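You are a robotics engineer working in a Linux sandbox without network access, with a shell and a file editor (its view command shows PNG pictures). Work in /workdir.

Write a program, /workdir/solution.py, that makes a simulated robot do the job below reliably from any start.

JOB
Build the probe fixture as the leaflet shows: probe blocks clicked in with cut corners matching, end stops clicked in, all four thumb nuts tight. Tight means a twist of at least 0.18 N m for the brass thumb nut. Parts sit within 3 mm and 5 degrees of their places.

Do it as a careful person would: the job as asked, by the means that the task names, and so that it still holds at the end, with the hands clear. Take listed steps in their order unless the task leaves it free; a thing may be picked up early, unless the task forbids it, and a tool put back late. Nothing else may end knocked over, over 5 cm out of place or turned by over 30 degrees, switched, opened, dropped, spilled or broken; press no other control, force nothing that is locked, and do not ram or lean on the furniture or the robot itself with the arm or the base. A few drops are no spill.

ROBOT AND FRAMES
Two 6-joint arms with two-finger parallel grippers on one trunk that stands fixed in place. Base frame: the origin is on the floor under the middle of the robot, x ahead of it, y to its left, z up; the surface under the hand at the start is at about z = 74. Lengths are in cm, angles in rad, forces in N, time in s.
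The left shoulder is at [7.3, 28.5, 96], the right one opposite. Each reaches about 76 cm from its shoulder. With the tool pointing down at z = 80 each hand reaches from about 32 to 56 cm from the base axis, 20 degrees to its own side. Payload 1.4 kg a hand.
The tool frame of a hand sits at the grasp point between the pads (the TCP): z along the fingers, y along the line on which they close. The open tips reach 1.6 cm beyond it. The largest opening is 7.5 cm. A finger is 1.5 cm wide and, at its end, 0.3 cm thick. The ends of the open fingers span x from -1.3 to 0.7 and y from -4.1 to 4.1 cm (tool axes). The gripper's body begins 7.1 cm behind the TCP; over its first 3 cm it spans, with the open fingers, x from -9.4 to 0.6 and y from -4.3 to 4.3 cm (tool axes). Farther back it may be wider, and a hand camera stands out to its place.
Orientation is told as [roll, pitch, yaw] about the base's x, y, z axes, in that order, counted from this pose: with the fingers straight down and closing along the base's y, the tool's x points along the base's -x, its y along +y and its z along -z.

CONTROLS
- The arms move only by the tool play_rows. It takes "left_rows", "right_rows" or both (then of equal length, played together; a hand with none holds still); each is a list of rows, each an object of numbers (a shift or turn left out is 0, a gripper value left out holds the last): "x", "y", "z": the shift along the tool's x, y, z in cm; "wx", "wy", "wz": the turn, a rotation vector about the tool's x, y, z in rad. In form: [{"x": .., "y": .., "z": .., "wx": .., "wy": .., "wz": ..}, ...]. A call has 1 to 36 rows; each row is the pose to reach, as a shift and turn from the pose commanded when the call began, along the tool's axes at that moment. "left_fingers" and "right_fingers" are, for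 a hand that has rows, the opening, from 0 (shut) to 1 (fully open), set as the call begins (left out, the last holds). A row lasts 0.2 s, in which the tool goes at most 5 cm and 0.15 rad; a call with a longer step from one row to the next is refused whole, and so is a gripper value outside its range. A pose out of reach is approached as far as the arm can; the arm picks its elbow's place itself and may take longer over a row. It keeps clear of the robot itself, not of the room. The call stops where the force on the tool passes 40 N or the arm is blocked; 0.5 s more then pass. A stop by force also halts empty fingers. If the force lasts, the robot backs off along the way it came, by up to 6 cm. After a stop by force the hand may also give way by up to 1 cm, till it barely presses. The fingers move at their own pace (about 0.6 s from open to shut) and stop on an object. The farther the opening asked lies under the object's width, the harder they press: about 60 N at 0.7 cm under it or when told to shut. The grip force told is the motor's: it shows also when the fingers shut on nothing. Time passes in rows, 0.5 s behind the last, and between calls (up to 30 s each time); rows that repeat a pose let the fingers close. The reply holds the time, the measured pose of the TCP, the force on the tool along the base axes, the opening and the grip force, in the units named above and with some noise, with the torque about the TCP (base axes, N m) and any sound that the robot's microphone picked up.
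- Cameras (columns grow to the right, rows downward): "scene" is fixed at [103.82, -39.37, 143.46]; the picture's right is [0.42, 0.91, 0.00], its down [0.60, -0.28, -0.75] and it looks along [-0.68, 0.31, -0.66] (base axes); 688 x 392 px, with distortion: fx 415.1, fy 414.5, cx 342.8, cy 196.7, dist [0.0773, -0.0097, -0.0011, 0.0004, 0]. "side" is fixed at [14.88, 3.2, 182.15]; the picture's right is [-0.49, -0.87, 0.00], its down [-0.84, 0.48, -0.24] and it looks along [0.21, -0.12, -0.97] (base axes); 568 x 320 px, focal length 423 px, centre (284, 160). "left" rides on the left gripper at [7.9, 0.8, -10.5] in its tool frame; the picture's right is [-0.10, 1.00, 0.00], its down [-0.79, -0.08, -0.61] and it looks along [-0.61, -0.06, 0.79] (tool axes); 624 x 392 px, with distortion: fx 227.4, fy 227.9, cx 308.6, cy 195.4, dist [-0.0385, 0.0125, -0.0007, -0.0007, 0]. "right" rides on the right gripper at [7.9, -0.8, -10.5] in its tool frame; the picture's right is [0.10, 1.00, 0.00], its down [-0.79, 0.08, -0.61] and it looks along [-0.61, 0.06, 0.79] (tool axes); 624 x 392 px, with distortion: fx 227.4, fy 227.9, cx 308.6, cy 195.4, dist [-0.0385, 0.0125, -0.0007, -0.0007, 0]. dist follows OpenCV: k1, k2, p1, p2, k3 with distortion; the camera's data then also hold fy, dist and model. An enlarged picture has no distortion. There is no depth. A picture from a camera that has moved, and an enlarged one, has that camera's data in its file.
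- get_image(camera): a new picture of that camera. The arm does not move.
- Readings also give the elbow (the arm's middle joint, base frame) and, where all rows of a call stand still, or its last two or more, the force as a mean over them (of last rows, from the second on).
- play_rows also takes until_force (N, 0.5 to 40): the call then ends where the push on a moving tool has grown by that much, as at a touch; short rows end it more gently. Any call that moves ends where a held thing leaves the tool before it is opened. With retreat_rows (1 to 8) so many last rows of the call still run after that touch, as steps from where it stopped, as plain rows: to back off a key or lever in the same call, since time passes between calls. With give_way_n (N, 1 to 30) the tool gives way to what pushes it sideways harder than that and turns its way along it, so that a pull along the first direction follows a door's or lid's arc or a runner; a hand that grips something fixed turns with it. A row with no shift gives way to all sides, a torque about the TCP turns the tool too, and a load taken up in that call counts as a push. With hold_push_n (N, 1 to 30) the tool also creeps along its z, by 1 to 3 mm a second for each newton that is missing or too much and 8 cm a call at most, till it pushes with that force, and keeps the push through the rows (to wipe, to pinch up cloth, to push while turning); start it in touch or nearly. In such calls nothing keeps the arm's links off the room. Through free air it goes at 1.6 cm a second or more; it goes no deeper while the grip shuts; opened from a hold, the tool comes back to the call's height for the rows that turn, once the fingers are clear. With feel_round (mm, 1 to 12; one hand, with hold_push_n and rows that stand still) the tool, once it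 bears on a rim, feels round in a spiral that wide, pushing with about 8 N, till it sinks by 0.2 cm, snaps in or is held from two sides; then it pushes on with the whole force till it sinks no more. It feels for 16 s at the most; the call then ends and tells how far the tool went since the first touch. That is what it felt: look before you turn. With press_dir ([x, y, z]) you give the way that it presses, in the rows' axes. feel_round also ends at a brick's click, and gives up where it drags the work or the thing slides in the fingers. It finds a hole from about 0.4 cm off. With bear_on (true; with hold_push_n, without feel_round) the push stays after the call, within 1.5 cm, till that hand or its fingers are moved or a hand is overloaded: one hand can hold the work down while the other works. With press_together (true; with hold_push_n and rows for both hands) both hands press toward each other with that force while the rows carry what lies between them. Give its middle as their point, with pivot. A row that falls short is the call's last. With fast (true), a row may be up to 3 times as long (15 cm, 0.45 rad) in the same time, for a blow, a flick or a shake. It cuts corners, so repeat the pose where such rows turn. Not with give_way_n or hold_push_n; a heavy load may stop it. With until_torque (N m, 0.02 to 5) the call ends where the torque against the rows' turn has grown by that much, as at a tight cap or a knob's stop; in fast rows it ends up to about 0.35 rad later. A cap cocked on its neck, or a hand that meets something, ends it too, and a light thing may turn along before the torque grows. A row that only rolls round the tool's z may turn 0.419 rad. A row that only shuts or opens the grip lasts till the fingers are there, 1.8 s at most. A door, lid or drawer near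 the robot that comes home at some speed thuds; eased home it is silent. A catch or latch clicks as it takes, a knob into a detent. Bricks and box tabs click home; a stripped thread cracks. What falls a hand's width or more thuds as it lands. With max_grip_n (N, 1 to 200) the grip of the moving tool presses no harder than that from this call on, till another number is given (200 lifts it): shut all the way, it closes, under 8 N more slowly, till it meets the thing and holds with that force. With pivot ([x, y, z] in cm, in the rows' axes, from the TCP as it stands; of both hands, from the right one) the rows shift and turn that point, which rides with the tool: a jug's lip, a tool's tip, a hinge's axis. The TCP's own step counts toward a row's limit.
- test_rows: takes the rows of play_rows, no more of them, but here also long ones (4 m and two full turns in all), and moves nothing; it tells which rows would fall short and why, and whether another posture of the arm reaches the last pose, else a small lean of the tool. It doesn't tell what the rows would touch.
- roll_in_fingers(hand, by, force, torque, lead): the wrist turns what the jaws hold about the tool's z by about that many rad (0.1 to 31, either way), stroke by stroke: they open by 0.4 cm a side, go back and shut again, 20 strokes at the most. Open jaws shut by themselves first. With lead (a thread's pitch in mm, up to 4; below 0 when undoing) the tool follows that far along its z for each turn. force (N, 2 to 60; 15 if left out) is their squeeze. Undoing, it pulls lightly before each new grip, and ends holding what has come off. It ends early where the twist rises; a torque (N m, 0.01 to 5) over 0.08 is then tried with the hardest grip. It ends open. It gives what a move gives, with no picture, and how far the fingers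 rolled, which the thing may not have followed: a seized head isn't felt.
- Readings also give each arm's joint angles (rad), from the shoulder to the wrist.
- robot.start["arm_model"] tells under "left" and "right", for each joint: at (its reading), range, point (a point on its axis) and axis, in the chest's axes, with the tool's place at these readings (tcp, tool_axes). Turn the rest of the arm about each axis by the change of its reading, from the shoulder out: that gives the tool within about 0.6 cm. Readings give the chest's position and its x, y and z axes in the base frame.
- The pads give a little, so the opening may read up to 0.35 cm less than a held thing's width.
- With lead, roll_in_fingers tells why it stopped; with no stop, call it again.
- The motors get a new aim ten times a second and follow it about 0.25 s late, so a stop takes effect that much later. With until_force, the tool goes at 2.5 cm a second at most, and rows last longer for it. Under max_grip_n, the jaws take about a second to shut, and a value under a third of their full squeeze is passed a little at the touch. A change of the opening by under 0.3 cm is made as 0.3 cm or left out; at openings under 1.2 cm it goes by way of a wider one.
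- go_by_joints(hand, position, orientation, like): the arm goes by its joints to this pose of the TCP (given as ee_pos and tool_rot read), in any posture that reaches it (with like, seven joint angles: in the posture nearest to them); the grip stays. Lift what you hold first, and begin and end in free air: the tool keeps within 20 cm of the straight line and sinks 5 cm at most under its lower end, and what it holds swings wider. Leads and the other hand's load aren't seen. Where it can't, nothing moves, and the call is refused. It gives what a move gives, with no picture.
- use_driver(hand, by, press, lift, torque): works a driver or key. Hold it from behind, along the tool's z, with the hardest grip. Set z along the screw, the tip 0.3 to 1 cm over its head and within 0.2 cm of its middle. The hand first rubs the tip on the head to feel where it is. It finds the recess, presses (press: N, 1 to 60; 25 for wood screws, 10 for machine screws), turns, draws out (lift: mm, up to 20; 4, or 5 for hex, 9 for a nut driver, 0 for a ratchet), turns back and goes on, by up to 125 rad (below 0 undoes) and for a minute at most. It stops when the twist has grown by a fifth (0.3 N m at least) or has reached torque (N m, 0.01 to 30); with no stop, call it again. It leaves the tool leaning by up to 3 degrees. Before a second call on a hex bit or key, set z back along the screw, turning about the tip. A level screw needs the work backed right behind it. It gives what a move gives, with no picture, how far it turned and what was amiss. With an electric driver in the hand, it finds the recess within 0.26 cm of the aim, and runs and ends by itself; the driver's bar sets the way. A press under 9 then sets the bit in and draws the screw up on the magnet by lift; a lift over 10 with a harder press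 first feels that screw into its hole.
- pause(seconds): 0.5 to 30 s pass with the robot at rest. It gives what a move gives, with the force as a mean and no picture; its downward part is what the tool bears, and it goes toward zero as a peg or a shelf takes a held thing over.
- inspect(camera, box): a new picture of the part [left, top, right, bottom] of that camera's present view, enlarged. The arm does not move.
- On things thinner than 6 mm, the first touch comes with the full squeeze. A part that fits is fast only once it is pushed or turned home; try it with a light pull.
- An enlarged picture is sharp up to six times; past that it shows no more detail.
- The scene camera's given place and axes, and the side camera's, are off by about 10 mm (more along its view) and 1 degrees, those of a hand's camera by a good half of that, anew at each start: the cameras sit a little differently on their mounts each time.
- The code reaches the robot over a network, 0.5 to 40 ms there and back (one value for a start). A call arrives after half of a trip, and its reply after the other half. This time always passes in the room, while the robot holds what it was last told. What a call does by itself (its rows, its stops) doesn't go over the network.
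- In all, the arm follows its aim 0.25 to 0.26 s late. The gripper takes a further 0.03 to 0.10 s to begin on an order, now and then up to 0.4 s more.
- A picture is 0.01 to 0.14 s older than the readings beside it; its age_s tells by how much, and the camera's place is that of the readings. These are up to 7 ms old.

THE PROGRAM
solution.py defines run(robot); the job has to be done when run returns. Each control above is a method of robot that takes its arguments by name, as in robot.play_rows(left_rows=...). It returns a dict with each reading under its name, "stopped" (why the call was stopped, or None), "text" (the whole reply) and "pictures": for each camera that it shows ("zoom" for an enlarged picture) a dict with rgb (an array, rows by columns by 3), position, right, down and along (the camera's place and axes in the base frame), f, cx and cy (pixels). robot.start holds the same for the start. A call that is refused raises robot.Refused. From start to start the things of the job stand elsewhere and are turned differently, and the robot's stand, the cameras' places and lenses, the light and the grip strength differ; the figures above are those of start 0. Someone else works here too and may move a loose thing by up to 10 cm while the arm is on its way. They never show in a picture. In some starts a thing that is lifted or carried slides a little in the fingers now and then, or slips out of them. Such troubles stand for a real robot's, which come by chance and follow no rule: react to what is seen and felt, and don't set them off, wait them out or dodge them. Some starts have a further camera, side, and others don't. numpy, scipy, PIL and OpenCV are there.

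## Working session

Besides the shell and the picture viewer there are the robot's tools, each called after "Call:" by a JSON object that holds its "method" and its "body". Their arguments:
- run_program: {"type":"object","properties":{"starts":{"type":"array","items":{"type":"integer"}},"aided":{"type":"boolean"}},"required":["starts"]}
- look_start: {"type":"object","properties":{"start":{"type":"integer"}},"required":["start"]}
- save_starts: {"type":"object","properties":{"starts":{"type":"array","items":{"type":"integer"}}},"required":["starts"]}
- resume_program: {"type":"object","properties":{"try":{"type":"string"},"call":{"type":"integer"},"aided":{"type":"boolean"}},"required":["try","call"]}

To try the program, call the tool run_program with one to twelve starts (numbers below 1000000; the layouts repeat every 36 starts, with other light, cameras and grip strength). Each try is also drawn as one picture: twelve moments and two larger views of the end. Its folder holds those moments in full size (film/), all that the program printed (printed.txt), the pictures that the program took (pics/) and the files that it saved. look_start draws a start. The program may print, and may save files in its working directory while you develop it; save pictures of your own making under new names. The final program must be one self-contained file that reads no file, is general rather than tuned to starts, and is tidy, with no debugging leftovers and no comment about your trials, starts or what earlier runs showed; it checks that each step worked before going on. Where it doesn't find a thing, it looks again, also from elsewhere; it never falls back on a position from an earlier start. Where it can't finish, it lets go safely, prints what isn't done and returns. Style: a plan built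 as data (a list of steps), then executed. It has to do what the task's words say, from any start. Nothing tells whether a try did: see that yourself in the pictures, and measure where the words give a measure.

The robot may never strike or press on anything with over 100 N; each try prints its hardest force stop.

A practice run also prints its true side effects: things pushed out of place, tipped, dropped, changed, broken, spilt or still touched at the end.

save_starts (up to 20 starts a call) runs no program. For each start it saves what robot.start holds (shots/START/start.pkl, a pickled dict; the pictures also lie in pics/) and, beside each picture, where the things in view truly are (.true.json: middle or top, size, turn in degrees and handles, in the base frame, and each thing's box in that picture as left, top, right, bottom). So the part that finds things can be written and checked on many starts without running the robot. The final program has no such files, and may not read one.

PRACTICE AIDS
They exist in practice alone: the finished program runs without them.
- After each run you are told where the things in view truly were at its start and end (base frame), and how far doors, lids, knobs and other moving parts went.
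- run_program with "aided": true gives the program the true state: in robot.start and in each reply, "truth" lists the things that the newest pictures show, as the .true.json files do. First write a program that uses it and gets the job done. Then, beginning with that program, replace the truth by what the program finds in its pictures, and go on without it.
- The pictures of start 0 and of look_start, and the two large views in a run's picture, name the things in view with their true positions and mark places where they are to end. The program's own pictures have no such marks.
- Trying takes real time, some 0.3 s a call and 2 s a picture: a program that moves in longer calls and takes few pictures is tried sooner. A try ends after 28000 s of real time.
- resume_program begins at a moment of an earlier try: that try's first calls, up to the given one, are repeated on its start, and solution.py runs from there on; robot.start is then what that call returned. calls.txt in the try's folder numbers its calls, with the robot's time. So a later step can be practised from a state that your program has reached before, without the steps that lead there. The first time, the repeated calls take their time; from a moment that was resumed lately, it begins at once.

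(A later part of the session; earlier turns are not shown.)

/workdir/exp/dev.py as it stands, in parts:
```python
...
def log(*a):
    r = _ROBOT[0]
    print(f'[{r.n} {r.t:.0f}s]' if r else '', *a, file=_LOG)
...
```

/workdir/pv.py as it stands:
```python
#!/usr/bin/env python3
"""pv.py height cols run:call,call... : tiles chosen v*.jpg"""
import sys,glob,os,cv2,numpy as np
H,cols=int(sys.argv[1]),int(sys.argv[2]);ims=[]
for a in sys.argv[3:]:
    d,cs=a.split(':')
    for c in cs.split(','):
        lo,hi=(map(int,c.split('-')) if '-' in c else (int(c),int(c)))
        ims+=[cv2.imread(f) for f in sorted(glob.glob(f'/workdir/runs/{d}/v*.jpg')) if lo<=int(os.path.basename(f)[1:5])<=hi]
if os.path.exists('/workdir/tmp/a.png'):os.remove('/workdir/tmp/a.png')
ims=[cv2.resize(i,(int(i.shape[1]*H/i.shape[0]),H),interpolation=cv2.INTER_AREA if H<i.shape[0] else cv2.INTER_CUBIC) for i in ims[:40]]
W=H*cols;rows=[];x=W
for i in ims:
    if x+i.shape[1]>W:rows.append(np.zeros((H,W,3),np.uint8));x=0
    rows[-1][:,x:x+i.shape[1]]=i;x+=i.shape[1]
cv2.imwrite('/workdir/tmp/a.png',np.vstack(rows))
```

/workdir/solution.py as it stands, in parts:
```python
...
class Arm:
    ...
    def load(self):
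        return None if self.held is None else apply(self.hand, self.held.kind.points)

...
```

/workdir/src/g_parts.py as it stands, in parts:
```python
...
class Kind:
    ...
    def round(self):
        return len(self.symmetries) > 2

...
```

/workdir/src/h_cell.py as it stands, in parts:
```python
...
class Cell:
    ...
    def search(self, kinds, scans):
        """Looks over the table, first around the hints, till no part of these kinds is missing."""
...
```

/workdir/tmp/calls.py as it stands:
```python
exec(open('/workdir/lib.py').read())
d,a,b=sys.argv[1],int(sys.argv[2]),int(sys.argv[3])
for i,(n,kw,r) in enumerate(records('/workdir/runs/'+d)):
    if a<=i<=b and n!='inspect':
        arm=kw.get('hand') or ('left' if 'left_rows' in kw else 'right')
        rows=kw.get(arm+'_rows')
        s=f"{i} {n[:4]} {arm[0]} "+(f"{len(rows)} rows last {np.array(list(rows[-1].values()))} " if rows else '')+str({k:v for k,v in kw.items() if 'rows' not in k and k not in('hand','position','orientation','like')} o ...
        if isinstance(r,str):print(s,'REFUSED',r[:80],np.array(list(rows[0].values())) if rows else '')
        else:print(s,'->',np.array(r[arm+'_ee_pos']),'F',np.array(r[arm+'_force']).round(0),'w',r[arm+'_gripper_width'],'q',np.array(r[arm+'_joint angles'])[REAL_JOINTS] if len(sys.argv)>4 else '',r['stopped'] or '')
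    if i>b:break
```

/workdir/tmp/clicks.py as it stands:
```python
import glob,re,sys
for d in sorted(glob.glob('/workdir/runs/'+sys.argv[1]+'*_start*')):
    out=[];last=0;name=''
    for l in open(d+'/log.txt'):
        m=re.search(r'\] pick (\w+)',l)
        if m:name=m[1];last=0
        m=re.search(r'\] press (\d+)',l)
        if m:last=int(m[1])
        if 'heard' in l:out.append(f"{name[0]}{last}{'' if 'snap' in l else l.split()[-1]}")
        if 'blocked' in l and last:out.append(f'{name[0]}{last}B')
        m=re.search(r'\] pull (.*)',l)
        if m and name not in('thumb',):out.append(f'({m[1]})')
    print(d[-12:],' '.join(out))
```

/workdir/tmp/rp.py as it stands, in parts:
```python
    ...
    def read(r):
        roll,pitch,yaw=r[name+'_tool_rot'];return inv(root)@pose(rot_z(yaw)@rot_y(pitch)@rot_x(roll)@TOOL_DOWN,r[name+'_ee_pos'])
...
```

```bash
cd /workdir; grep -E "TROUBLE|Traceback|RESYNC" runs/045*/log.txt | sed 's/runs\/045_start//; s/\/log.txt//' | cut -c1-170; python3 tmp/clicks.py 045; ls runs/045_start201 | grep -v "^v\|snap"; grep -h CPU runs/045_start205/log.txt | tail -1
```

```text
173:[522 772s] RESYNC [-0.88  0.2  -0.57 -0.01 -0.02  0.02]
173:[1231 2110s] TROUBLE tighten a thumb nut on the near right post - the nut doesn't catch on its thread
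175:[367 548s] TROUBLE put a spring on the far right post - the right arm was stopped on its way
175:[382 584s] TROUBLE put a spring on the far right post - the spring doesn't lie as it did
175:[481 732s] TROUBLE put a spring on the near right post - the spring is not where it was
175:[495 747s] TROUBLE put a spring on the near right post - the spring is not where it was
178:[537 745s] RESYNC [-0.92  0.43 -0.34 -0.01 -0.03  0.02]
190:[478 704s] RESYNC [-0.54  0.21 -0.76 -0.02 -0.01  0.01]
195:[562 846s] RESYNC [-0.12  0.24 -0.66 -0.02  0.    0.01]
195:[1293 2233s] TROUBLE click in end stop 3 - the fingers didn't get down round the end stop
201:[435 612s] TROUBLE put a spring on the near right post - the spring is not where it was
201:[822 1234s] TROUBLE tighten a thumb nut on the far left post - the nut doesn't catch on its thread
201:[1263 2181s] RESYNC [-0.64 -0.26 -0.21  0.01 -0.02 -0.01]
202:[609 892s] RESYNC [-0.77  0.26 -0.6  -0.01 -0.02  0.01]
202:[1121 1859s] TROUBLE tighten a thumb nut on the near right post - the right arm was stopped on its way
203:[1123 1993s] TROUBLE click in end stop 4 - the end stop doesn't sit in the fingers as it should
205:[422 620s] RESYNC [-0.47  0.34 -0.43 -0.01 -0.01  0.01]
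205:[578 868s] RESYNC [ 1.2  -0.47 -1.32  0.03  0.03  0.02]
205:[831 1300s] TROUBLE tighten a thumb nut on the far right post - the nut is not on its post
205:[841 1312s] TROUBLE tighten a thumb nut on the far right post - the thumb nut is not where it was
205:[1387 2261s] RESYNC [ 0.47 -0.37  0.47  0.01  0.01  0.01]
208:[373 572s] TROUBLE put a spring on the far right post - the spring doesn't lie as it did
208:[484 752s] TROUBLE put a spring on the near right post - the spring doesn't lie as it did
208:[583 932s] RESYNC [-0.11  0.19 -0.81 -0.02 -0.    0.  ]
045_start173 g10 b28 b28B y23 r23 r23B e23 e23 e23 e23 e23B
045_start174 g17 b17 y23 r17 e23 e23 e0 e17
045_start175 g23 b10 y23 r23 e0 e17 e0 e0
045_start177 g10 b17 y23 r17 e0 e0 e0 e0
045_start178 g17 b17 y23 r17 e10 e28 e28B e23 e10
045_start190 g10 b17 y23 r10 e0 e23 e23 e10
045_start195 g23 g23B b23 b23B y10 r28 e23 e28 e10 e0
045_start201 g10 b23 y23 r23 e0 e10 e17 e23
045_start202 g28 g28B b23 y23 r17 e17 e17 e23 e23B e28 e28B
045_start203 g10 b10 y17 r17 e17 e17 e23 e10
045_start205 g17 b10 y17 r17 e23 e23B e28 e28B e10 e10
045_start208 g23 b28 b28B y23 r17 e17 e28 e17 e28
calls.txt
film
film.png
log.txt
pics
printed.txt
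rec.pkl
solution.py
[1770 2871s] CPU 277 wall 8047 MB 343
```

View /workdir/runs/045_start201/film.png

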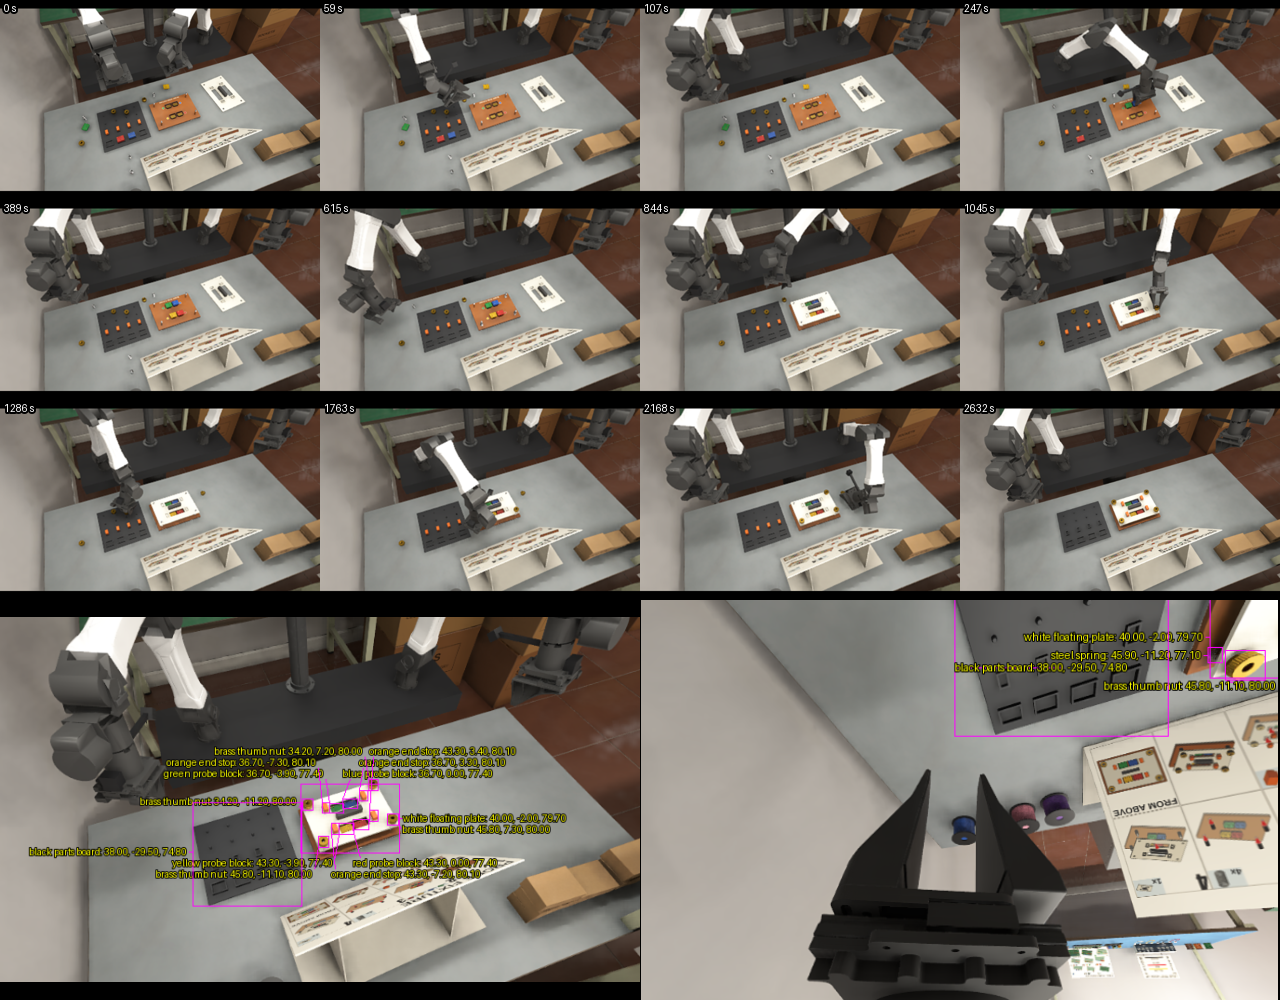

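```bash
cd /workdir && W=170 ./lg 045_start175 340 400 "marks|displacement"; echo; W=170 ./lg 045_start202 1085 1150 "marks|displacement"
```

```text
341 above [0.09 -0.02 0.11] [-0.61 0.69 30.57]
343 touched [0. 0.] [0.42 1.54 21.17]
344 lowered [-0.42 -0.85 13.12]
345 lowered [-0.47 0.29 5.8]
346 lowered [0.05 -0.68 -2.91]
351 see spring [-1.53 2.31 0.67 0.39 -1.29 0.23] m 0.58 n 37 fill 0.58
355 see spring [-0.49 0.74 -0.76 0.07 -0.79 -0.1] m 0.49 n 24 fill 0.78
355 DONE put a spring on the far left post
355 SNAP 5 call 355
355 CPU 77 wall 903 MB 356
365 identify spring 2 [-20.23 -24.53 1.03] up [-0.02 0.04 1.] yaw 0 m 0.51 fill 0.81 score 6.0 gap -0.30
365 pick spring right cost 3.3 open 3.2 lean 22 rest None 
366 stopped out of reach ["as the arm can: row 9 (row 9: the arm would meet the robot's body; short by 0.8 cm and 0.07 rad)"]
367 TROUBLE put a spring on the far right post - the right arm was stopped on its way
377 identify spring 2 [23.19 -35.75 0.81] up [0. -0. 1.] yaw -1 m 0.53 fill 0.82 score 6.1 gap -0.49
377 pick spring right cost 1.9 open 3.2 lean 15 rest None 
382 see spring [0. 0. 0. 0. 0. 0.] m 0.00 n 0 fill 0.00
382 TROUBLE put a spring on the far right post - the spring doesn't lie as it did
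392 identify spring 2 [13.63 -43.21 0.97] up [-0. -0. 1.] yaw -10 m 0.58 fill 0.86 score 7.3 gap -0.33
392 pick spring right cost 1.4 open 3.2 lean 0 rest None 
396 see spring [1.32 -3.89 -0.07 -0.23 -0.02 -0.04] m 0.53 n 38 fill 0.85
400 down [0.34 0.07 -0.33]

1092 stopped stopped in row 4 (left hand): the torque grew by the amount asked; the commanded pose is now the measured one []
1093 stroke 0.11 stopped in row 4 (left hand): the torque grew by t 1 [0.2 2.51 0.53]
1097 see thumb nut [-0.58 -0.32 2.43 0.33 -0.4 -0.5] m 0.84 n 86 fill 0.96
1097 DONE tighten a thumb nut on the near left post
1097 SNAP 12 call 1097
1097 CPU 190 wall 4648 MB 359
1107 identify thumb nut 2 [-4.55 -40.3 1.67] up [0.66 0.54 0.52] yaw 20 m 0.83 fill 0.94 score 11.3 gap 0.22
1107 pick thumb nut right cost 2.5 open 4.4 lean 29 rest None 
1112 see thumb nut [-0.88 -0.74 -1.1 0.17 0.33 -0.09] m 0.88 n 105 fill 0.95
1116 down [0.08 -0.16 0.54]
1117 gripped 2.48 2.56 [0.19 0.15 0.15]
1119 see thumb nut [-0.21 0.09 -0.64 -0.02 0.32 -0.] m 0.87 n 73 fill 0.96
1119 arc 28
1120 stopped stopped in row 6 (right hand): the held thing left the tool; the commanded pose is now the measured one []
1121 TROUBLE tighten a thumb nut on the near right post - the right arm was stopped on its way
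1130 heat yellow 0.77 [-4.4 -43.2 1.2]
1130 identify thumb nut 1 [-3.8 -43.65 0.68] up [-0. -0. -1.] yaw -179 m 0.77 fill 0.91 score 8.3 gap 0.16
1138 identify thumb nut 2 [-3.56 -43.67 0.64] up [0. 0. -1.] yaw 178 m 0.83 fill 0.94 score 12.0 gap 0.11
1138 pick thumb nut right cost 16.7 open 4.4 lean 30 rest [-14.01 17.99 1.75 -0.71 1.73 0.55] 
1142 see thumb nut [-1.38 0.36 0.06 -0.09 -0.11 0.41] m 0.71 n 67 fill 0.86
1146 down [-0.16 -0.01 0.74]
1147 gripped 2.5 2.56 [0.75 0.48 -0.05]
1149 see thumb nut [0.22 0.35 -0. -0.01 -0.9 0.] m 0.57 n 41 fill 0.83
```

```bash
cd /workdir && W=150 ./lg 045_start173 1040 1290 "marks|displacement|above|heard"| head -90
```

```text
1047 identify thumb nut 2 [-13.79 -37.49 2.16] up [0. -0. 1.] yaw -1 m 0.76 fill 0.91 score 11.2 gap -0.01
1047 pick thumb nut right cost 1.2 open 4.4 lean 0 rest None 
1051 see thumb nut [0.94 1.02 -1.04 0.01 -0.09 -0.] m 0.80 n 80 fill 0.88
1055 down [0.14 0.38 0.33]
1056 gripped 2.47 2.56 [-0.34 0.39 -1.26]
1058 see thumb nut [0.39 0.09 0.47 0.01 -0.65 0.] m 0.49 n 33 fill 0.84
1058 arc 32
1070 touched [0. 0.] [0.93 0.39 9.72]
1071 first stroke [-1.93 1.05 9.18]
1073 pull 0.66
1079 see thumb nut [0.59 0.04 0.24 0. -1.96 0.] m 0.54 n 37 fill 0.93
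1082 touched [0. 0.] [0.3 0.2 11.67]
1083 first stroke [-0.97 -4.58 11.57]
1085 pull 0.55
1094 touched [1.3 0.] [1.03 -0.04 11.]
1095 first stroke [-3.11 -3.65 11.16]
1097 pull 0.66
1106 touched [-1.3 0.] [-1.04 -0.45 11.44]
1107 first stroke [-2.49 -2.96 11.3]
1109 pull 0.52
1118 touched [0. 1.3] [-0.37 2.31 10.79]
1119 first stroke [2.16 -3.6 10.99]
1121 pull 0.56
1130 touched [0. -1.3] [0.21 -1.23 11.55]
1131 first stroke [-3.61 -2.1 11.53]
1133 pull 0.57
1142 touched [1.69 1.69] [2.38 1.46 11.47]
1143 first stroke [2.44 -4.24 11.55]
1145 pull 0.52
1154 touched [-1.69 -1.69] [-2.63 -1.56 11.21]
1155 first stroke [-2.27 -2.52 11.22]
1157 pull 0.58
1166 touched [1.69 -1.69] [0.96 0.17 11.43]
1167 first stroke [-3.83 -3. 11.32]
1169 pull 0.5
1178 touched [-1.69 1.69] [-1.42 1.56 11.68]
1179 first stroke [-1.86 -2.27 11.73]
1181 pull 0.53
1190 touched [2.99 0.] [3.23 1.49 11.63]
1191 first stroke [4.29 -4.13 12.4]
1193 pull 0.53
1203 touched [-2.99 0.] [-3.43 -0.84 11.05]
1204 first stroke [-1.29 -2.18 11.25]
1206 pull 0.66
1215 touched [0. 2.99] [0.73 3.34 11.61]
1216 first stroke [3.4 -3.76 11.93]
1218 pull 0.54
1227 touched [0. -2.99] [-0.02 -2.32 11.42]
1228 first stroke [-4.53 -2.11 11.41]
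1230 pull 0.52
1231 TROUBLE tighten a thumb nut on the near right post - the nut doesn't catch on its thread
1249 identify thumb nut 2 [-16.56 -44.79 1.47] up [-0. 0. 1.] yaw 0 m 0.78 fill 0.96 score 11.9 gap -0.01
1249 pick thumb nut right cost 1.2 open 4.4 lean 0 rest None 
1253 see thumb nut [-0.35 -1.77 0.76 0.06 -0.06 0.01] m 0.87 n 89 fill 0.94
1257 down [0.13 -0.35 0.42]
1258 gripped 2.47 2.56 [-0.57 -0.03 -0.7]
1260 see thumb nut [0.25 0.14 0.53 -0.01 -0.34 0.] m 0.49 n 34 fill 0.82
1260 arc 31
1272 touched [0. 0.] [1.23 -1.91 9.77]
1273 first stroke [1.15 -0.94 7.92]
1275 pull 0.01
1278 run down right 32 lean 0
1282 see thumb nut [0.61 -0.16 2.56 0.52 1.04 0.] m 0.86 n 88 fill 0.97
1289 stroke 0.8 None 31 [-0.49 1.24 0.1]
```

```bash
cd /workdir && cat > tmp/nutp.py <<'E'
import glob,re,collections
st=collections.Counter()
for f in sorted(glob.glob('runs/04[125]*/log.txt'))+sorted(glob.glob('runs/037*/log.txt')):
    L=open(f).read().split('\n')
    for i,l in enumerate(L):
        if re.search(r'\] arc ',l):
            seq=[];ok=None
            for m in L[i+1:]:
                if 'run down' in m: ok=True;break
                if 'TROUBLE' in m: ok=m.split(' - ')[-1][:30];break
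                if 'first stroke' in m:
                    v=[float(x) for x in re.findall(r'-?\d+\.?\d*',m.split('stroke')[1])];seq.append(round(v[2],1))
            st[len(seq),ok]+=1
            if len(seq)>3: print(f[5:18],seq,ok)
print(sorted(st.items(),key=lambda x:x[0][0]))
E
python3 tmp/nutp.py; W=150 ./lg 045_start205 790 870 "marks|displacement|above|heard"; W=150 ./lg 045_start195 1270 1330 "marks|displacement|above|heard"
```

```text
041_start114/ [8.8, 10.6, 11.6, 10.4, 10.8, 10.9, 10.8, 11.3, 11.2, 10.5, 5.8, 9.6, 4.9, 10.1] the nut doesn't catch on its t
041_start130/ [10.4, 10.7, 10.2, 10.0, 9.4, 10.5, 9.6, 10.1, 9.9, 9.9, 9.2, 10.0, 7.9, 11.6] the nut doesn't catch on its t
041_start130/ [9.8, 9.4, 9.5, 9.4, 9.4, 8.9, 8.8, 9.7, 10.1, 9.1, 9.5, 9.5, 8.6, 10.1] the nut doesn't catch on its t
045_start173/ [8.3, 8.5, 8.6, 7.3] True
045_start173/ [9.2, 11.6, 11.2, 11.3, 11.0, 11.5, 11.6, 11.2, 11.3, 11.7, 12.4, 11.2, 11.9, 11.4] the nut doesn't catch on its t
045_start201/ [10.6, 9.9, 10.0, 10.2, 10.8, 10.2, 10.4, 10.2, 10.7, 10.7, 10.8, 10.5, 10.8, 10.6] the nut doesn't catch on its t
037_start107/ [8.8, 8.8, 8.2, 8.4, 8.3, 8.5, 7.1, 8.0, 7.8, 6.6, 7.1, 9.1, 8.2, 8.4] the nut doesn't catch on its t
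037_start107/ [9.4, 9.2, 9.9, 9.0, 9.0, 9.6, 8.6, 8.3, 8.0, 8.9, 8.4] True
[((0, 'the right arm was stopped on i'), 1), ((1, True), 159), ((2, True), 19), ((3, True), 3), ((4, True), 1), ((11, True), 1), ((14, "the nut doesn't catch on its t"), 6)]
794 identify thumb nut 2 [-16.13 -11.25 1.67] up [-0. -0. 1.] yaw 1 m 0.81 fill 0.92 score 11.7 gap 0.19
794 pick thumb nut right cost 5.4 open 4.4 lean 45 rest None 
800 see thumb nut [-2.71 -1.96 1.52 -0. -0.32 -0.25] m 0.84 n 103 fill 0.94
804 down [0.69 -0.13 0.63]
805 gripped 2.5 2.56 [-0.51 0.19 -0.75]
807 see thumb nut [-0.07 0.1 0.33 0.06 0.42 -0.] m 0.76 n 41 fill 0.98
807 arc 11
821 touched [0. 0.] [0.84 2.54 8.53]
822 first stroke [0.62 -1.38 7.58]
824 pull 0.15
827 run down right 12 lean 45
831 see thumb nut [0.07 0.02 0.84 0.07 -0.11 0.] m 0.06 n 6 fill 0.23
831 TROUBLE tighten a thumb nut on the far right post - the nut is not on its post
841 identify thumb nut 2 [5.11 -7.27 5.4] up [-0. -0. 1.] yaw 0 m 0.09 fill 0.63 score 3.7 gap -0.30
841 TROUBLE tighten a thumb nut on the far right post - the thumb nut is not where it was
847 heat yellow 0.39 [-6.4 -7.6 6.23]
855 identify end stop 2 [-7.75 -8.16 3.83] up [-0. 1. -0.] yaw 61 m 0.20 fill 0.74 score 4.9 gap -0.03
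855 heat yellow 0.38 [-4.4 -9.6 6.23]
863 identify end stop 2 [-4.78 -10.69 2.81] up [0. 0. -1.] yaw -14 m 0.10 fill 0.82 score 3.2 gap 0.28
863 heat yellow 0.13 [-6.8 -5.2 6.23]
867 heat yellow 0.54 [2. -9.2 6.23]
867 identify thumb nut 1 [2.64 -9.24 6.44] up [0. -1. 0.] yaw -61 m 0.00 fill 0.69 score 2.4 gap 0.13
1275 see end stop [1.18 0.27 -0.73 0.1 0.69 0.21] m 0.96 n 67 fill 0.92
1275 DONE click in end stop 2
1275 SNAP 15 call 1275
1275 CPU 174 wall 6079 MB 360
1283 identify end stop 2 [0.02 -24.6 2.24] up [0. -0. 1.] yaw 1 m 0.92 fill 0.98 score 10.6 gap 0.19
1283 pick end stop left cost 4.1 open 3.1 lean 38 rest None 
1287 see end stop [-5.35 -4.3 0.78 0.1 -0.34 -1.04] m 0.81 n 71 fill 0.90
1293 down [-1.06 2.25 -5.61]
1293 TROUBLE click in end stop 3 - the fingers didn't get down round the end stop
1303 identify end stop 2 [-0.54 -38.56 1.22] up [-0.01 1. 0.01] yaw 88 m 0.72 fill 0.95 score 9.2 gap -0.14
1303 pick end stop right cost 13.5 open 2.8 lean 0 rest [-16.05 -11.95 0.65 -1.48 -0.61 0.61] 
1309 see end stop [-1.4 0.39 0.99 0.32 -1.39 0.33] m 0.78 n 80 fill 0.96
1313 down [0.59 -0.6 0.74]
1314 gripped 1.99 2.1 [0.29 -0.5 0.32]
1316 see end stop [-0.13 0.4 -0.11 0.87 0.04 0.02] m 0.62 n 40 fill 0.94
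```

```bash
cd /workdir && W=170 ./lg 045_start205 805 960 "marks|heard" | head -70; rm -f tmp/a.png; ./pv.py 260 4 045_start205:810-842
```

```text
805 gripped 2.5 2.56 [-0.51 0.19 -0.75]
807 see thumb nut [-0.07 0.1 0.33 0.06 0.42 -0.] m 0.76 n 41 fill 0.98
807 arc 11
811 displacement [0 0] 0.72
816 displacement [0 0] 0.67
819 above [0.2 0.45 -0.27] [0.56 0.66 14.29]
821 touched [0. 0.] [0.84 2.54 8.53]
822 first stroke [0.62 -1.38 7.58]
824 pull 0.15
827 run down right 12 lean 45
831 see thumb nut [0.07 0.02 0.84 0.07 -0.11 0.] m 0.06 n 6 fill 0.23
831 TROUBLE tighten a thumb nut on the far right post - the nut is not on its post
841 identify thumb nut 2 [5.11 -7.27 5.4] up [-0. -0. 1.] yaw 0 m 0.09 fill 0.63 score 3.7 gap -0.30
841 TROUBLE tighten a thumb nut on the far right post - the thumb nut is not where it was
847 heat yellow 0.39 [-6.4 -7.6 6.23]
855 identify end stop 2 [-7.75 -8.16 3.83] up [-0. 1. -0.] yaw 61 m 0.20 fill 0.74 score 4.9 gap -0.03
855 heat yellow 0.38 [-4.4 -9.6 6.23]
863 identify end stop 2 [-4.78 -10.69 2.81] up [0. 0. -1.] yaw -14 m 0.10 fill 0.82 score 3.2 gap 0.28
863 heat yellow 0.13 [-6.8 -5.2 6.23]
867 heat yellow 0.54 [2. -9.2 6.23]
867 identify thumb nut 1 [2.64 -9.24 6.44] up [0. -1. 0.] yaw -61 m 0.00 fill 0.69 score 2.4 gap 0.13
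875 identify end stop 2 [2.01 -11.7 4.59] up [0.52 -0.66 0.55] yaw -149 m 0.21 fill 0.81 score 4.2 gap 0.02
875 heat yellow 0.49 [-0.4 -8.4 6.23]
875 identify thumb nut 1 [2. -9.35 6.12] up [-0. 1. 0.] yaw -180 m 0.06 fill 0.68 score 2.6 gap -0.19
883 identify end stop 2 [-0.77 -9.66 4.33] up [0. 1. 0.] yaw 150 m 0.00 fill 0.63 score 1.1 gap -0.29
883 heat yellow 0.49 [8.4 -0. 1.2]
883 identify thumb nut 1 [8.69 1.81 1.21] up [0. 0. 1.] yaw 0 m 0.00 fill 0.00 score -0.2 gap -0.59
893 identify yellow 2 [5.37 -1.06 2.35] up [1. 0. -0.] yaw 150 m 0.00 fill 0.00 score -0.6 gap -0.75
893 heat yellow 0.46 [8.4 -4. 1.2]
893 identify end stop 1 [8.4 -4. 1.2] up [1. 0. 0.] yaw 45 m 0.00 fill 0.00 score 0.1 gap -0.48
903 identify yellow 2 [6.55 -4.91 1.72] up [-0.58 -0.58 -0.57] yaw 75 m 1.00 fill 0.00 score 4.2 gap -0.90
903 heat yellow 0.43 [9.6 3.2 1.2]
914 identify thumb nut 2 [9.17 5.93 1.73] up [0. -0. 1.] yaw 180 m 0.00 fill 0.01 score -3.2 gap -0.11
914 heat yellow 0.38 [-2.8 -8.8 6.23]
914 identify thumb nut 1 [-0.51 -8.52 6.37] up [0. 1. -0.] yaw -88 m 0.00 fill 0.61 score 1.9 gap 0.05
922 identify thumb nut 2 [-0.66 -10.42 3.16] up [0. -0. -1.] yaw 0 m 0.17 fill 0.46 score 1.9 gap -0.20
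922 heat yellow 0.24 [-1.6 -6. 6.23]
926 heat yellow 0.24 [9.6 -1.6 1.2]
934 identify thumb nut 2 [-10.43 -30.04 2.31] up [-0. -0. 1.] yaw 0 m 0.83 fill 0.91 score 11.7 gap 0.14
934 pick thumb nut right cost 5.3 open 4.4 lean 52 rest None 
940 see thumb nut [-1.28 -0.69 2.14 0.34 -0.02 -0.34] m 0.80 n 99 fill 0.96
945 down [0.24 0.02 -0.1]
946 gripped 2.52 2.56 [-0.26 0.33 -1.08]
948 see thumb nut [0.02 0.33 0.13 0.08 -0.05 -0.] m 0.80 n 45 fill 0.95
948 arc 14
952 displacement [0 0] 0.84
957 displacement [0 0] 0.81
959 above [0.08 0.24 -0.14] [-0.81 0.42 13.67]
```

View /workdir/tmp/a.png

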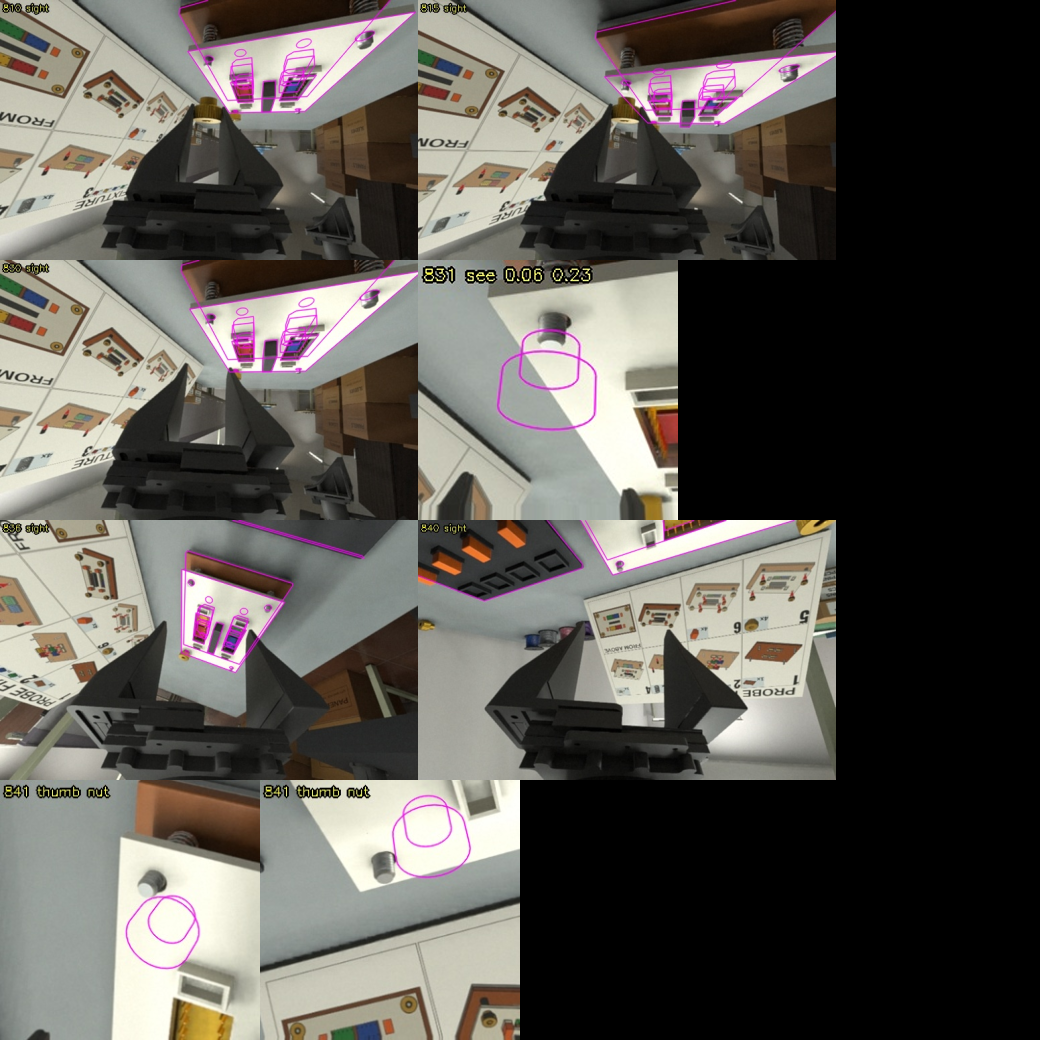

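```bash
cd /workdir; grep -nE "pick thumb|DONE tighten|identify thumb nut 2.* m 0\.[6-9]" runs/045_start205/log.txt | cut -c1-170; python3 tmp/calls.py 045_start205 820 828 | cut -c1-420
```

```text
45:[82 108s] identify thumb nut 2 [-10.31 -24.82   2.48] up [-0.  0.  1.] yaw 0 m 0.77 fill 0.90 score 11.1 gap 0.30
385:[603 894s] pick thumb nut left cost 3.1 open 4.4 lean 37 rest None 
432:[786 1237s] DONE tighten a thumb nut on the far left post
437:[794 1245s] identify thumb nut 2 [-16.13 -11.25   1.67] up [-0. -0.  1.] yaw 1 m 0.81 fill 0.92 score 11.7 gap 0.19
438:[794 1245s] pick thumb nut right cost 5.4 open 4.4 lean 45 rest None 
506:[934 1448s] identify thumb nut 2 [-10.43 -30.04   2.31] up [-0. -0.  1.] yaw 0 m 0.83 fill 0.91 score 11.7 gap 0.14
507:[934 1448s] pick thumb nut right cost 5.3 open 4.4 lean 52 rest None 
555:[1165 1842s] DONE tighten a thumb nut on the far right post
561:[1173 1852s] identify thumb nut 2 [-19.16 -39.1    1.6 ] up [0. 0. 1.] yaw 0 m 0.74 fill 0.95 score 11.4 gap 0.12
562:[1173 1852s] pick thumb nut right cost 5.6 open 4.4 lean 0 rest [-17.  -7.   0.   0.   0.   0.] 
571:[1200 1890s] identify thumb nut 2 [-16.95  -7.16   1.79] up [-0.  0.  1.] yaw 1 m 0.83 fill 0.96 score 12.2 gap 0.32
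572:[1200 1890s] pick thumb nut left cost 1.4 open 4.4 lean 7 rest None 
604:[1317 2152s] DONE tighten a thumb nut on the near left post
663:[1420 2305s] identify thumb nut 2 [  9.45 -60.7    1.39] up [0. 1. 0.] yaw -91 m 0.85 fill 0.93 score 11.6 gap 0.11
664:[1420 2305s] pick thumb nut right cost 10.9 open 4.4 lean 45 rest [-17.1  -44.63   0.21   0.24  -0.18   1.82] 
676:[1448 2348s] identify thumb nut 2 [-17.11 -44.58   1.64] up [-0.  0.  1.] yaw 0 m 0.75 fill 0.95 score 11.6 gap 0.17
677:[1448 2348s] pick thumb nut right cost 2.0 open 4.4 lean 22 rest None 
714:[1589 2631s] DONE tighten a thumb nut on the near right post
820 play r 5 rows last [ 0.63  0.05  0.57 -0.    0.   -0.  ]  -> [60.91 -1.07 82.08] F [ 1. -0.  1.] w 2.5 q  
821 play r 3 rows last [ 1.79  0.71  0.5  -0.02  0.05  0.03]  -> [60.79 -0.91 82.07] F [8. 2. 3.] w 2.5 q  
822 play r 16 rows last [-0.28  1.26  0.09  0.91  0.01  0.93]  -> [60.13 -0.66 82.35] F [-2. -3.  2.] w 2.5 q  
823 play r 3 rows last [-2.22  0.33 -0.65 -0.02 -0.05  0.03]  -> [60.19 -0.64 82.49] F [ 6.  4. -1.] w 2.5 q  
824 play r 3 rows last [-1.16  0.02 -0.89 -0.   -0.    0.  ]  -> [60.   -0.88 82.63] F [-0. -0. -2.] w 2.5 q  
825 play r 3 rows last [ 1.03 -0.26  0.62  0.01  0.02 -0.01]  -> [59.93 -0.85 82.44] F [-9. -6.  0.] w 2.5 q  
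826 play r 1 rows last [0. 0. 0. 0. 0. 0.] {'right_fingers': 0.49333333333333335} -> [59.96 -0.89 82.48] F [ 0.  0. -0.] w 3.69 q  
827 play r 5 rows last [-3.87 -0.24 -3.63 -0.   -0.    0.  ]  -> [60.   -1.04 87.24] F [ 0. -0. -1.] w 3.69 q  
828 play r 17 rows last [ 1.42 -0.16  2.21 -0.93 -0.01 -0.94] {'right_fingers': 0.5066666666666666} -> [60.58 -1.29 85.36] F [-9. -4. -1.] w 3.69 q  
```

```bash
cd /workdir && cat > tmp/pull.py <<'E'
import glob,re
rows=[]
for f in sorted(glob.glob('runs/04[125]*/log.txt')):
    L=open(f).read().split('\n');arc=None
    for i,l in enumerate(L):
        if re.search(r'\] arc ',l): arc=int(l.split()[-1])
        if 'pick thumb' in l: lean=int(re.search(r'lean (\d+)',l).group(1))
        if re.search(r'\] pull ',l) and 'first stroke' in ''.join(L[i-3:i]):
            p=float(l.split()[-1]);lost=any('not on its post' in m for m in L[i:i+8])
            rows.append((lean,arc,p,lost,f[5:17]))
for lo,hi in ((0,10),(10,25),(25,40),(40,90)):
    r=[x for x in rows if lo<=x[0]<hi]
    print(lo,hi,'fast',sorted(x[2] for x in r if x[2]<0.3 and not x[3])[-8:],len([x for x in r if x[2]<0.3]),'free',sorted(x[2] for x in r if x[2]>=0.3)[:8],'lost',[x for x in r if x[3]])
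E
python3 tmp/pull.py
```

```text
0 10 fast [0.12, 0.12, 0.12, 0.13, 0.13, 0.14, 0.16, 0.19] 49 free [0.37, 0.44, 0.45, 0.46, 0.48, 0.48, 0.48, 0.49] lost []
10 25 fast [0.12, 0.12, 0.14, 0.14, 0.15, 0.15, 0.16, 0.16] 39 free [0.46, 0.47, 0.47, 0.51, 0.51, 0.52, 0.53, 0.53] lost []
25 40 fast [0.11, 0.11, 0.12, 0.13, 0.13, 0.13, 0.13, 0.18] 43 free [0.34, 0.35, 0.39, 0.4, 0.41, 0.43, 0.48, 0.5] lost [(30, 14, 0.24, True, '042_start163')]
40 90 fast [0.06, 0.07, 0.07, 0.07, 0.07, 0.1, 0.12, 0.14] 11 free [] lost [(45, 11, 0.15, True, '045_start205')]
```

```bash
cd /workdir && grep -n "def records" -A14 lib.py; sed -n 820,828p runs/045_start205/calls.txt | cut -c1-200; cat > exp/x205.py <<'E'
import pickle
MODE='B'
def recs():
    f=open('/workdir/runs/045_start205/rec.pkl','rb');out=[]
    while len(out)<835: out.append(pickle.load(f)[:2])
    return out
def show(robot,tag):
    r=robot.get_image(camera='right')
    print(tag,[(t.get('middle'),{k:v for k,v in t.items() if k not in('middle','name','box','size','handles')}) for t in r['truth'] if 'nut' in str(t.get('name')) and t['middle'][0]>55 and t['middle'][1]<5])
def run(robot):
    R=recs();show(robot,'822')
    seq=[823,824,825,826,827] if MODE=='B' else [823,824,824,824]
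    for k in seq:
        r=getattr(robot,R[k][0])(**R[k][1]);print(k,r['right_ee_pos'],r['right_force'],r['right_gripper_width'],r['stopped'],'click' in r['text'])
        show(robot,k)
E
cp exp/x205.py solution.py
```

```text
6:def records(d):
7-    f=open(d+'/rec.pkl','rb')
8-    while True:
9-        try:n,kw,r=pickle.load(f)
10-        except Exception:return
11-        yield n,kw,r
12-def decode(r):
13-    if isinstance(r,dict):r={**r,'pictures':{k:{**v,'rgb':cv2.imdecode(v['rgb'],1)} for k,v in r['pictures'].items()}}
14-    return r
15-def save(img,name='/workdir/tmp/a.png'):cv2.imwrite(name,np.ascontiguousarray(img[...,::-1]))
16-def tile(imgs,cols,scale=1):
17-    imgs=[cv2.resize(i,None,fx=scale,fy=scale,interpolation=cv2.INTER_AREA if scale<1 else cv2.INTER_CUBIC) for i in imgs]
18-    h=max(i.shape[0] for i in imgs);w=max(i.shape[1] for i in imgs)
19-    out=np.zeros((h*((len(imgs)+cols-1)//cols),w*cols,3),np.uint8)
20-    for k,i in enumerate(imgs):out[k//cols*h:k//cols*h+i.shape[0],k%cols*w:k%cols*w+i.shape[1]]=i
820 1284.2 s play_rows
821 1285.3 s play_rows
822 1289.0 s play_rows
823 1290.1 s play_rows
824 1291.2 s play_rows
825 1292.5 s play_rows
826 1294.2 s play_rows
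827 1295.7 s play_rows
828 1299.8 s play_rows
```

Call:
{"method": "resume_program", "body": {"try": "runs/045_start205", "call": 822, "aided": true}}

```text
start 205: the program crashed; ended at 1289 s after 1 calls; force stops 0; side effects: fix nut1 is still touched; picture: runs/046_start205/film.png
truly, at the start (base frame, cm): white floating plate middle [54.8, 41.6, 75.3], turned -71.0 degrees; steel spring middle [65.7, -18.3, 74.7], turned 90.0 degrees; steel spring middle [67.1, -13.9, 75.3], turned 136.0 degrees; steel spring middle [39.9, -11.1, 75.3], turned 79.0 degrees; steel spring middle [58.0, -35.8, 75.3], turned -74.0 degrees; red probe block middle [61.0, -22.3, 76.3], turned -90.0 degrees; yellow probe block middle [42.2, 19.4, 75.5], turned 164.0 degrees; blue probe block middle [61.0, -16.8, 76.3], turned -90.0 degrees; green probe block middle [71.7, -33.7, 75.5], turned -66.0 degrees; brass thumb nut middle [39.0, -3.3, 75.0], turned 173.0 degrees; orange end stop middle [55.2, -11.3, 75.8], turned -90.0 degrees; brass thumb nut middle [44.8, -16.8, 75.7], turned -90.0 degrees; orange end stop middle [55.2, -16.8, 75.8], turned -90.0 degrees; brass thumb nut middle [44.8, -22.3, 75.7], turned -90.0 degrees; orange end stop middle [55.2, -22.3, 75.8], turned -90.0 degrees; brass thumb nut middle [36.1, -31.2, 75.0], turned 156.0 degrees
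truly, at the end (base frame, cm): white floating plate middle [55.0, 8.1, 79.7], turned -90.0 degrees; steel spring middle [49.2, 17.3, 77.1], turned -74.0 degrees; steel spring middle [60.8, -1.2, 77.1], turned 150.0 degrees; steel spring middle [60.8, 17.2, 77.1], turned 95.0 degrees; steel spring middle [49.1, -1.2, 77.1], turned 106.0 degrees; red probe block middle [58.3, 10.0, 77.4], turned -90.0 degrees; yellow probe block middle [58.3, 6.1, 77.4], turned -90.0 degrees; blue probe block middle [51.7, 10.0, 77.4], turned -89.0 degrees; green probe block middle [51.7, 6.1, 77.4], turned -90.0 degrees; brass thumb nut middle [61.2, -1.5, 80.8], turned 133.0 degrees; orange end stop middle [55.2, -11.2, 75.8], turned -90.0 degrees; brass thumb nut middle [60.8, 17.2, 80.0], turned 82.0 degrees; orange end stop middle [55.2, -16.7, 75.8], turned -90.0 degrees; brass thumb nut middle [44.8, -22.2, 75.7], turned -90.0 degrees; orange end stop middle [55.2, -22.2, 75.8], turned -90.0 degrees; brass thumb nut middle [36.1, -31.2, 75.0], turned 156.0 degrees
Traceback (most recent call last):
  File "solution.py", line 11, in run
    R=recs();show(robot,'822')
             ~~~~^^^^^^^^^^^^^
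  File "solution.py", line 9, in show
    print(tag,[(t.get('middle'),{k:v for k,v in t.items() if k not in('middle','name','box','size','handles')}) for t in r['truth'] if 'nut' in str(t.get('name')) and t['middle'][0]>55 and t['middle'][1]<5])
                                                                                                                                                                       ~^^^^^^^^^^
KeyError: 'middle'
```

```bash
cd /workdir && python3 - <<'E'
import json,glob
print(json.load(open(sorted(glob.glob('shots/*/pics/*right.true.json'))[0]))[:2] if glob.glob('shots/*/pics/*right.true.json') else glob.glob('shots/*/*')[:10])
E
sed -i "s/^    print(tag,.*/    print(tag,[{k:v for k,v in t.items() if k not in('box','size','handles')} for t in r['truth'] if 'nut' in str(t)])/; s/^MODE=.*/MODE='A'/" exp/x205.py; cp exp/x205.py solution.py
```

```text
Traceback (most recent call last):
  File "<stdin>", line 2, in <module>
KeyError: slice(None, 2, None)
```

Call:
{"method": "resume_program", "body": {"try": "runs/045_start205", "call": 822, "aided": true}}

```text
start 205: the program ran to its end; ended at 1294 s after 9 calls; force stops 0; side effects: fix nut1 is still touched; picture: runs/047_start205/film.png
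truly, at the start (base frame, cm): white floating plate middle [54.8, 41.6, 75.3], turned -71.0 degrees; steel spring middle [65.7, -18.3, 74.7], turned 90.0 degrees; steel spring middle [67.1, -13.9, 75.3], turned 136.0 degrees; steel spring middle [39.9, -11.1, 75.3], turned 79.0 degrees; steel spring middle [58.0, -35.8, 75.3], turned -74.0 degrees; red probe block middle [61.0, -22.3, 76.3], turned -90.0 degrees; yellow probe block middle [42.2, 19.4, 75.5], turned 164.0 degrees; blue probe block middle [61.0, -16.8, 76.3], turned -90.0 degrees; green probe block middle [71.7, -33.7, 75.5], turned -66.0 degrees; brass thumb nut middle [39.0, -3.3, 75.0], turned 173.0 degrees; orange end stop middle [55.2, -11.3, 75.8], turned -90.0 degrees; brass thumb nut middle [44.8, -16.8, 75.7], turned -90.0 degrees; orange end stop middle [55.2, -16.8, 75.8], turned -90.0 degrees; brass thumb nut middle [44.8, -22.3, 75.7], turned -90.0 degrees; orange end stop middle [55.2, -22.3, 75.8], turned -90.0 degrees; brass thumb nut middle [36.1, -31.2, 75.0], turned 156.0 degrees
truly, at the end (base frame, cm): white floating plate middle [55.0, 8.1, 79.7], turned -90.0 degrees; steel spring middle [49.2, 17.3, 77.1], turned -74.0 degrees; red probe block middle [58.3, 10.0, 77.4], turned -90.0 degrees; yellow probe block middle [58.3, 6.1, 77.4], turned -90.0 degrees; blue probe block middle [51.7, 10.0, 77.4], turned -89.0 degrees; green probe block middle [51.7, 6.1, 77.4], turned -90.0 degrees; brass thumb nut middle [61.3, -1.4, 83.9], turned 133.0 degrees; orange end stop middle [55.2, -11.2, 75.8], turned -90.0 degrees; brass thumb nut middle [60.8, 17.2, 80.0], turned 82.0 degrees; orange end stop middle [55.2, -16.7, 75.8], turned -90.0 degrees; brass thumb nut middle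 [44.8, -22.2, 75.7], turned -90.0 degrees; orange end stop middle [55.2, -22.2, 75.8], turned -90.0 degrees; brass thumb nut middle [36.1, -31.2, 75.0], turned 156.0 degrees; orange end stop middle [55.2, -27.7, 75.8], turned -90.0 degrees; brown fixture base middle [55.0, 8.0, 76.9], turned -90.0 degrees; black parts board middle [53.0, -19.5, 74.8], turned -90.0 degrees
822 [{'name': 'brass thumb nut', 'centre': [61.2, -1.5, 80.8], 'yaw': 133.0, 'tilt': 1, 'foot_top_z': [79.8, 81.8]}, {'name': 'brass thumb nut', 'centre': [60.8, 17.2, 80.0], 'yaw': 82.0, 'tilt': 0, 'foot_top_z': [79.0, 81.0]}, {'name': 'brass thumb nut', 'centre': [36.1, -31.2, 75.0], 'yaw': 156.0, 'tilt': 0, 'foot_top_z': [74.0, 76.0]}]
823 [60.34, -0.75, 82.53] [7.9, 5.0, -0.5] 2.5 None False
823 [{'name': 'brass thumb nut', 'centre': [61.3, -1.4, 80.8], 'yaw': 133.0, 'tilt': 1, 'foot_top_z': [79.8, 81.8]}, {'name': 'brass thumb nut', 'centre': [60.8, 17.2, 80.0], 'yaw': 82.0, 'tilt': 0, 'foot_top_z': [79.0, 81.0]}, {'name': 'brass thumb nut', 'centre': [36.1, -31.2, 75.0], 'yaw': 156.0, 'tilt': 0, 'foot_top_z': [74.0, 76.0]}]
824 [60.03, -0.94, 82.89] [-2.6, -0.9, -1.6] 2.5 None False
824 [{'name': 'brass thumb nut', 'centre': [61.0, -1.6, 81.1], 'yaw': 133.0, 'tilt': 1, 'foot_top_z': [80.1, 82.2]}, {'name': 'brass thumb nut', 'centre': [60.8, 17.2, 80.0], 'yaw': 82.0, 'tilt': 0, 'foot_top_z': [79.0, 81.0]}, {'name': 'brass thumb nut', 'centre': [36.1, -31.2, 75.0], 'yaw': 156.0, 'tilt': 0, 'foot_top_z': [74.0, 76.0]}]
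824 [60.13, -0.86, 84.13] [0.5, 1.2, -1.2] 2.5 None False
824 [{'name': 'brass thumb nut', 'centre': [61.1, -1.5, 82.4], 'yaw': 133.0, 'tilt': 1, 'foot_top_z': [81.3, 83.4]}, {'name': 'brass thumb nut', 'centre': [60.8, 17.2, 80.0], 'yaw': 82.0, 'tilt': 0, 'foot_top_z': [79.0, 81.0]}, {'name': 'brass thumb nut', 'centre': [36.1, -31.2, 75.0], 'yaw': 156.0, 'tilt': 0, 'foot_top_z': [74.0, 76.0]}]
824 [60.34, -0.71, 85.74] [6.0, 3.4, -0.9] 2.5 None False
824 [{'name': 'brass thumb nut', 'centre': [61.3, -1.4, 83.9], 'yaw': 133.0, 'tilt': 1, 'foot_top_z': [82.9, 85.0]}, {'name': 'brass thumb nut', 'centre': [60.8, 17.2, 80.0], 'yaw': 82.0, 'tilt': 0, 'foot_top_z': [79.0, 81.0]}, {'name': 'brass thumb nut', 'centre': [36.1, -31.2, 75.0], 'yaw': 156.0, 'tilt': 0, 'foot_top_z': [74.0, 76.0]}]
```

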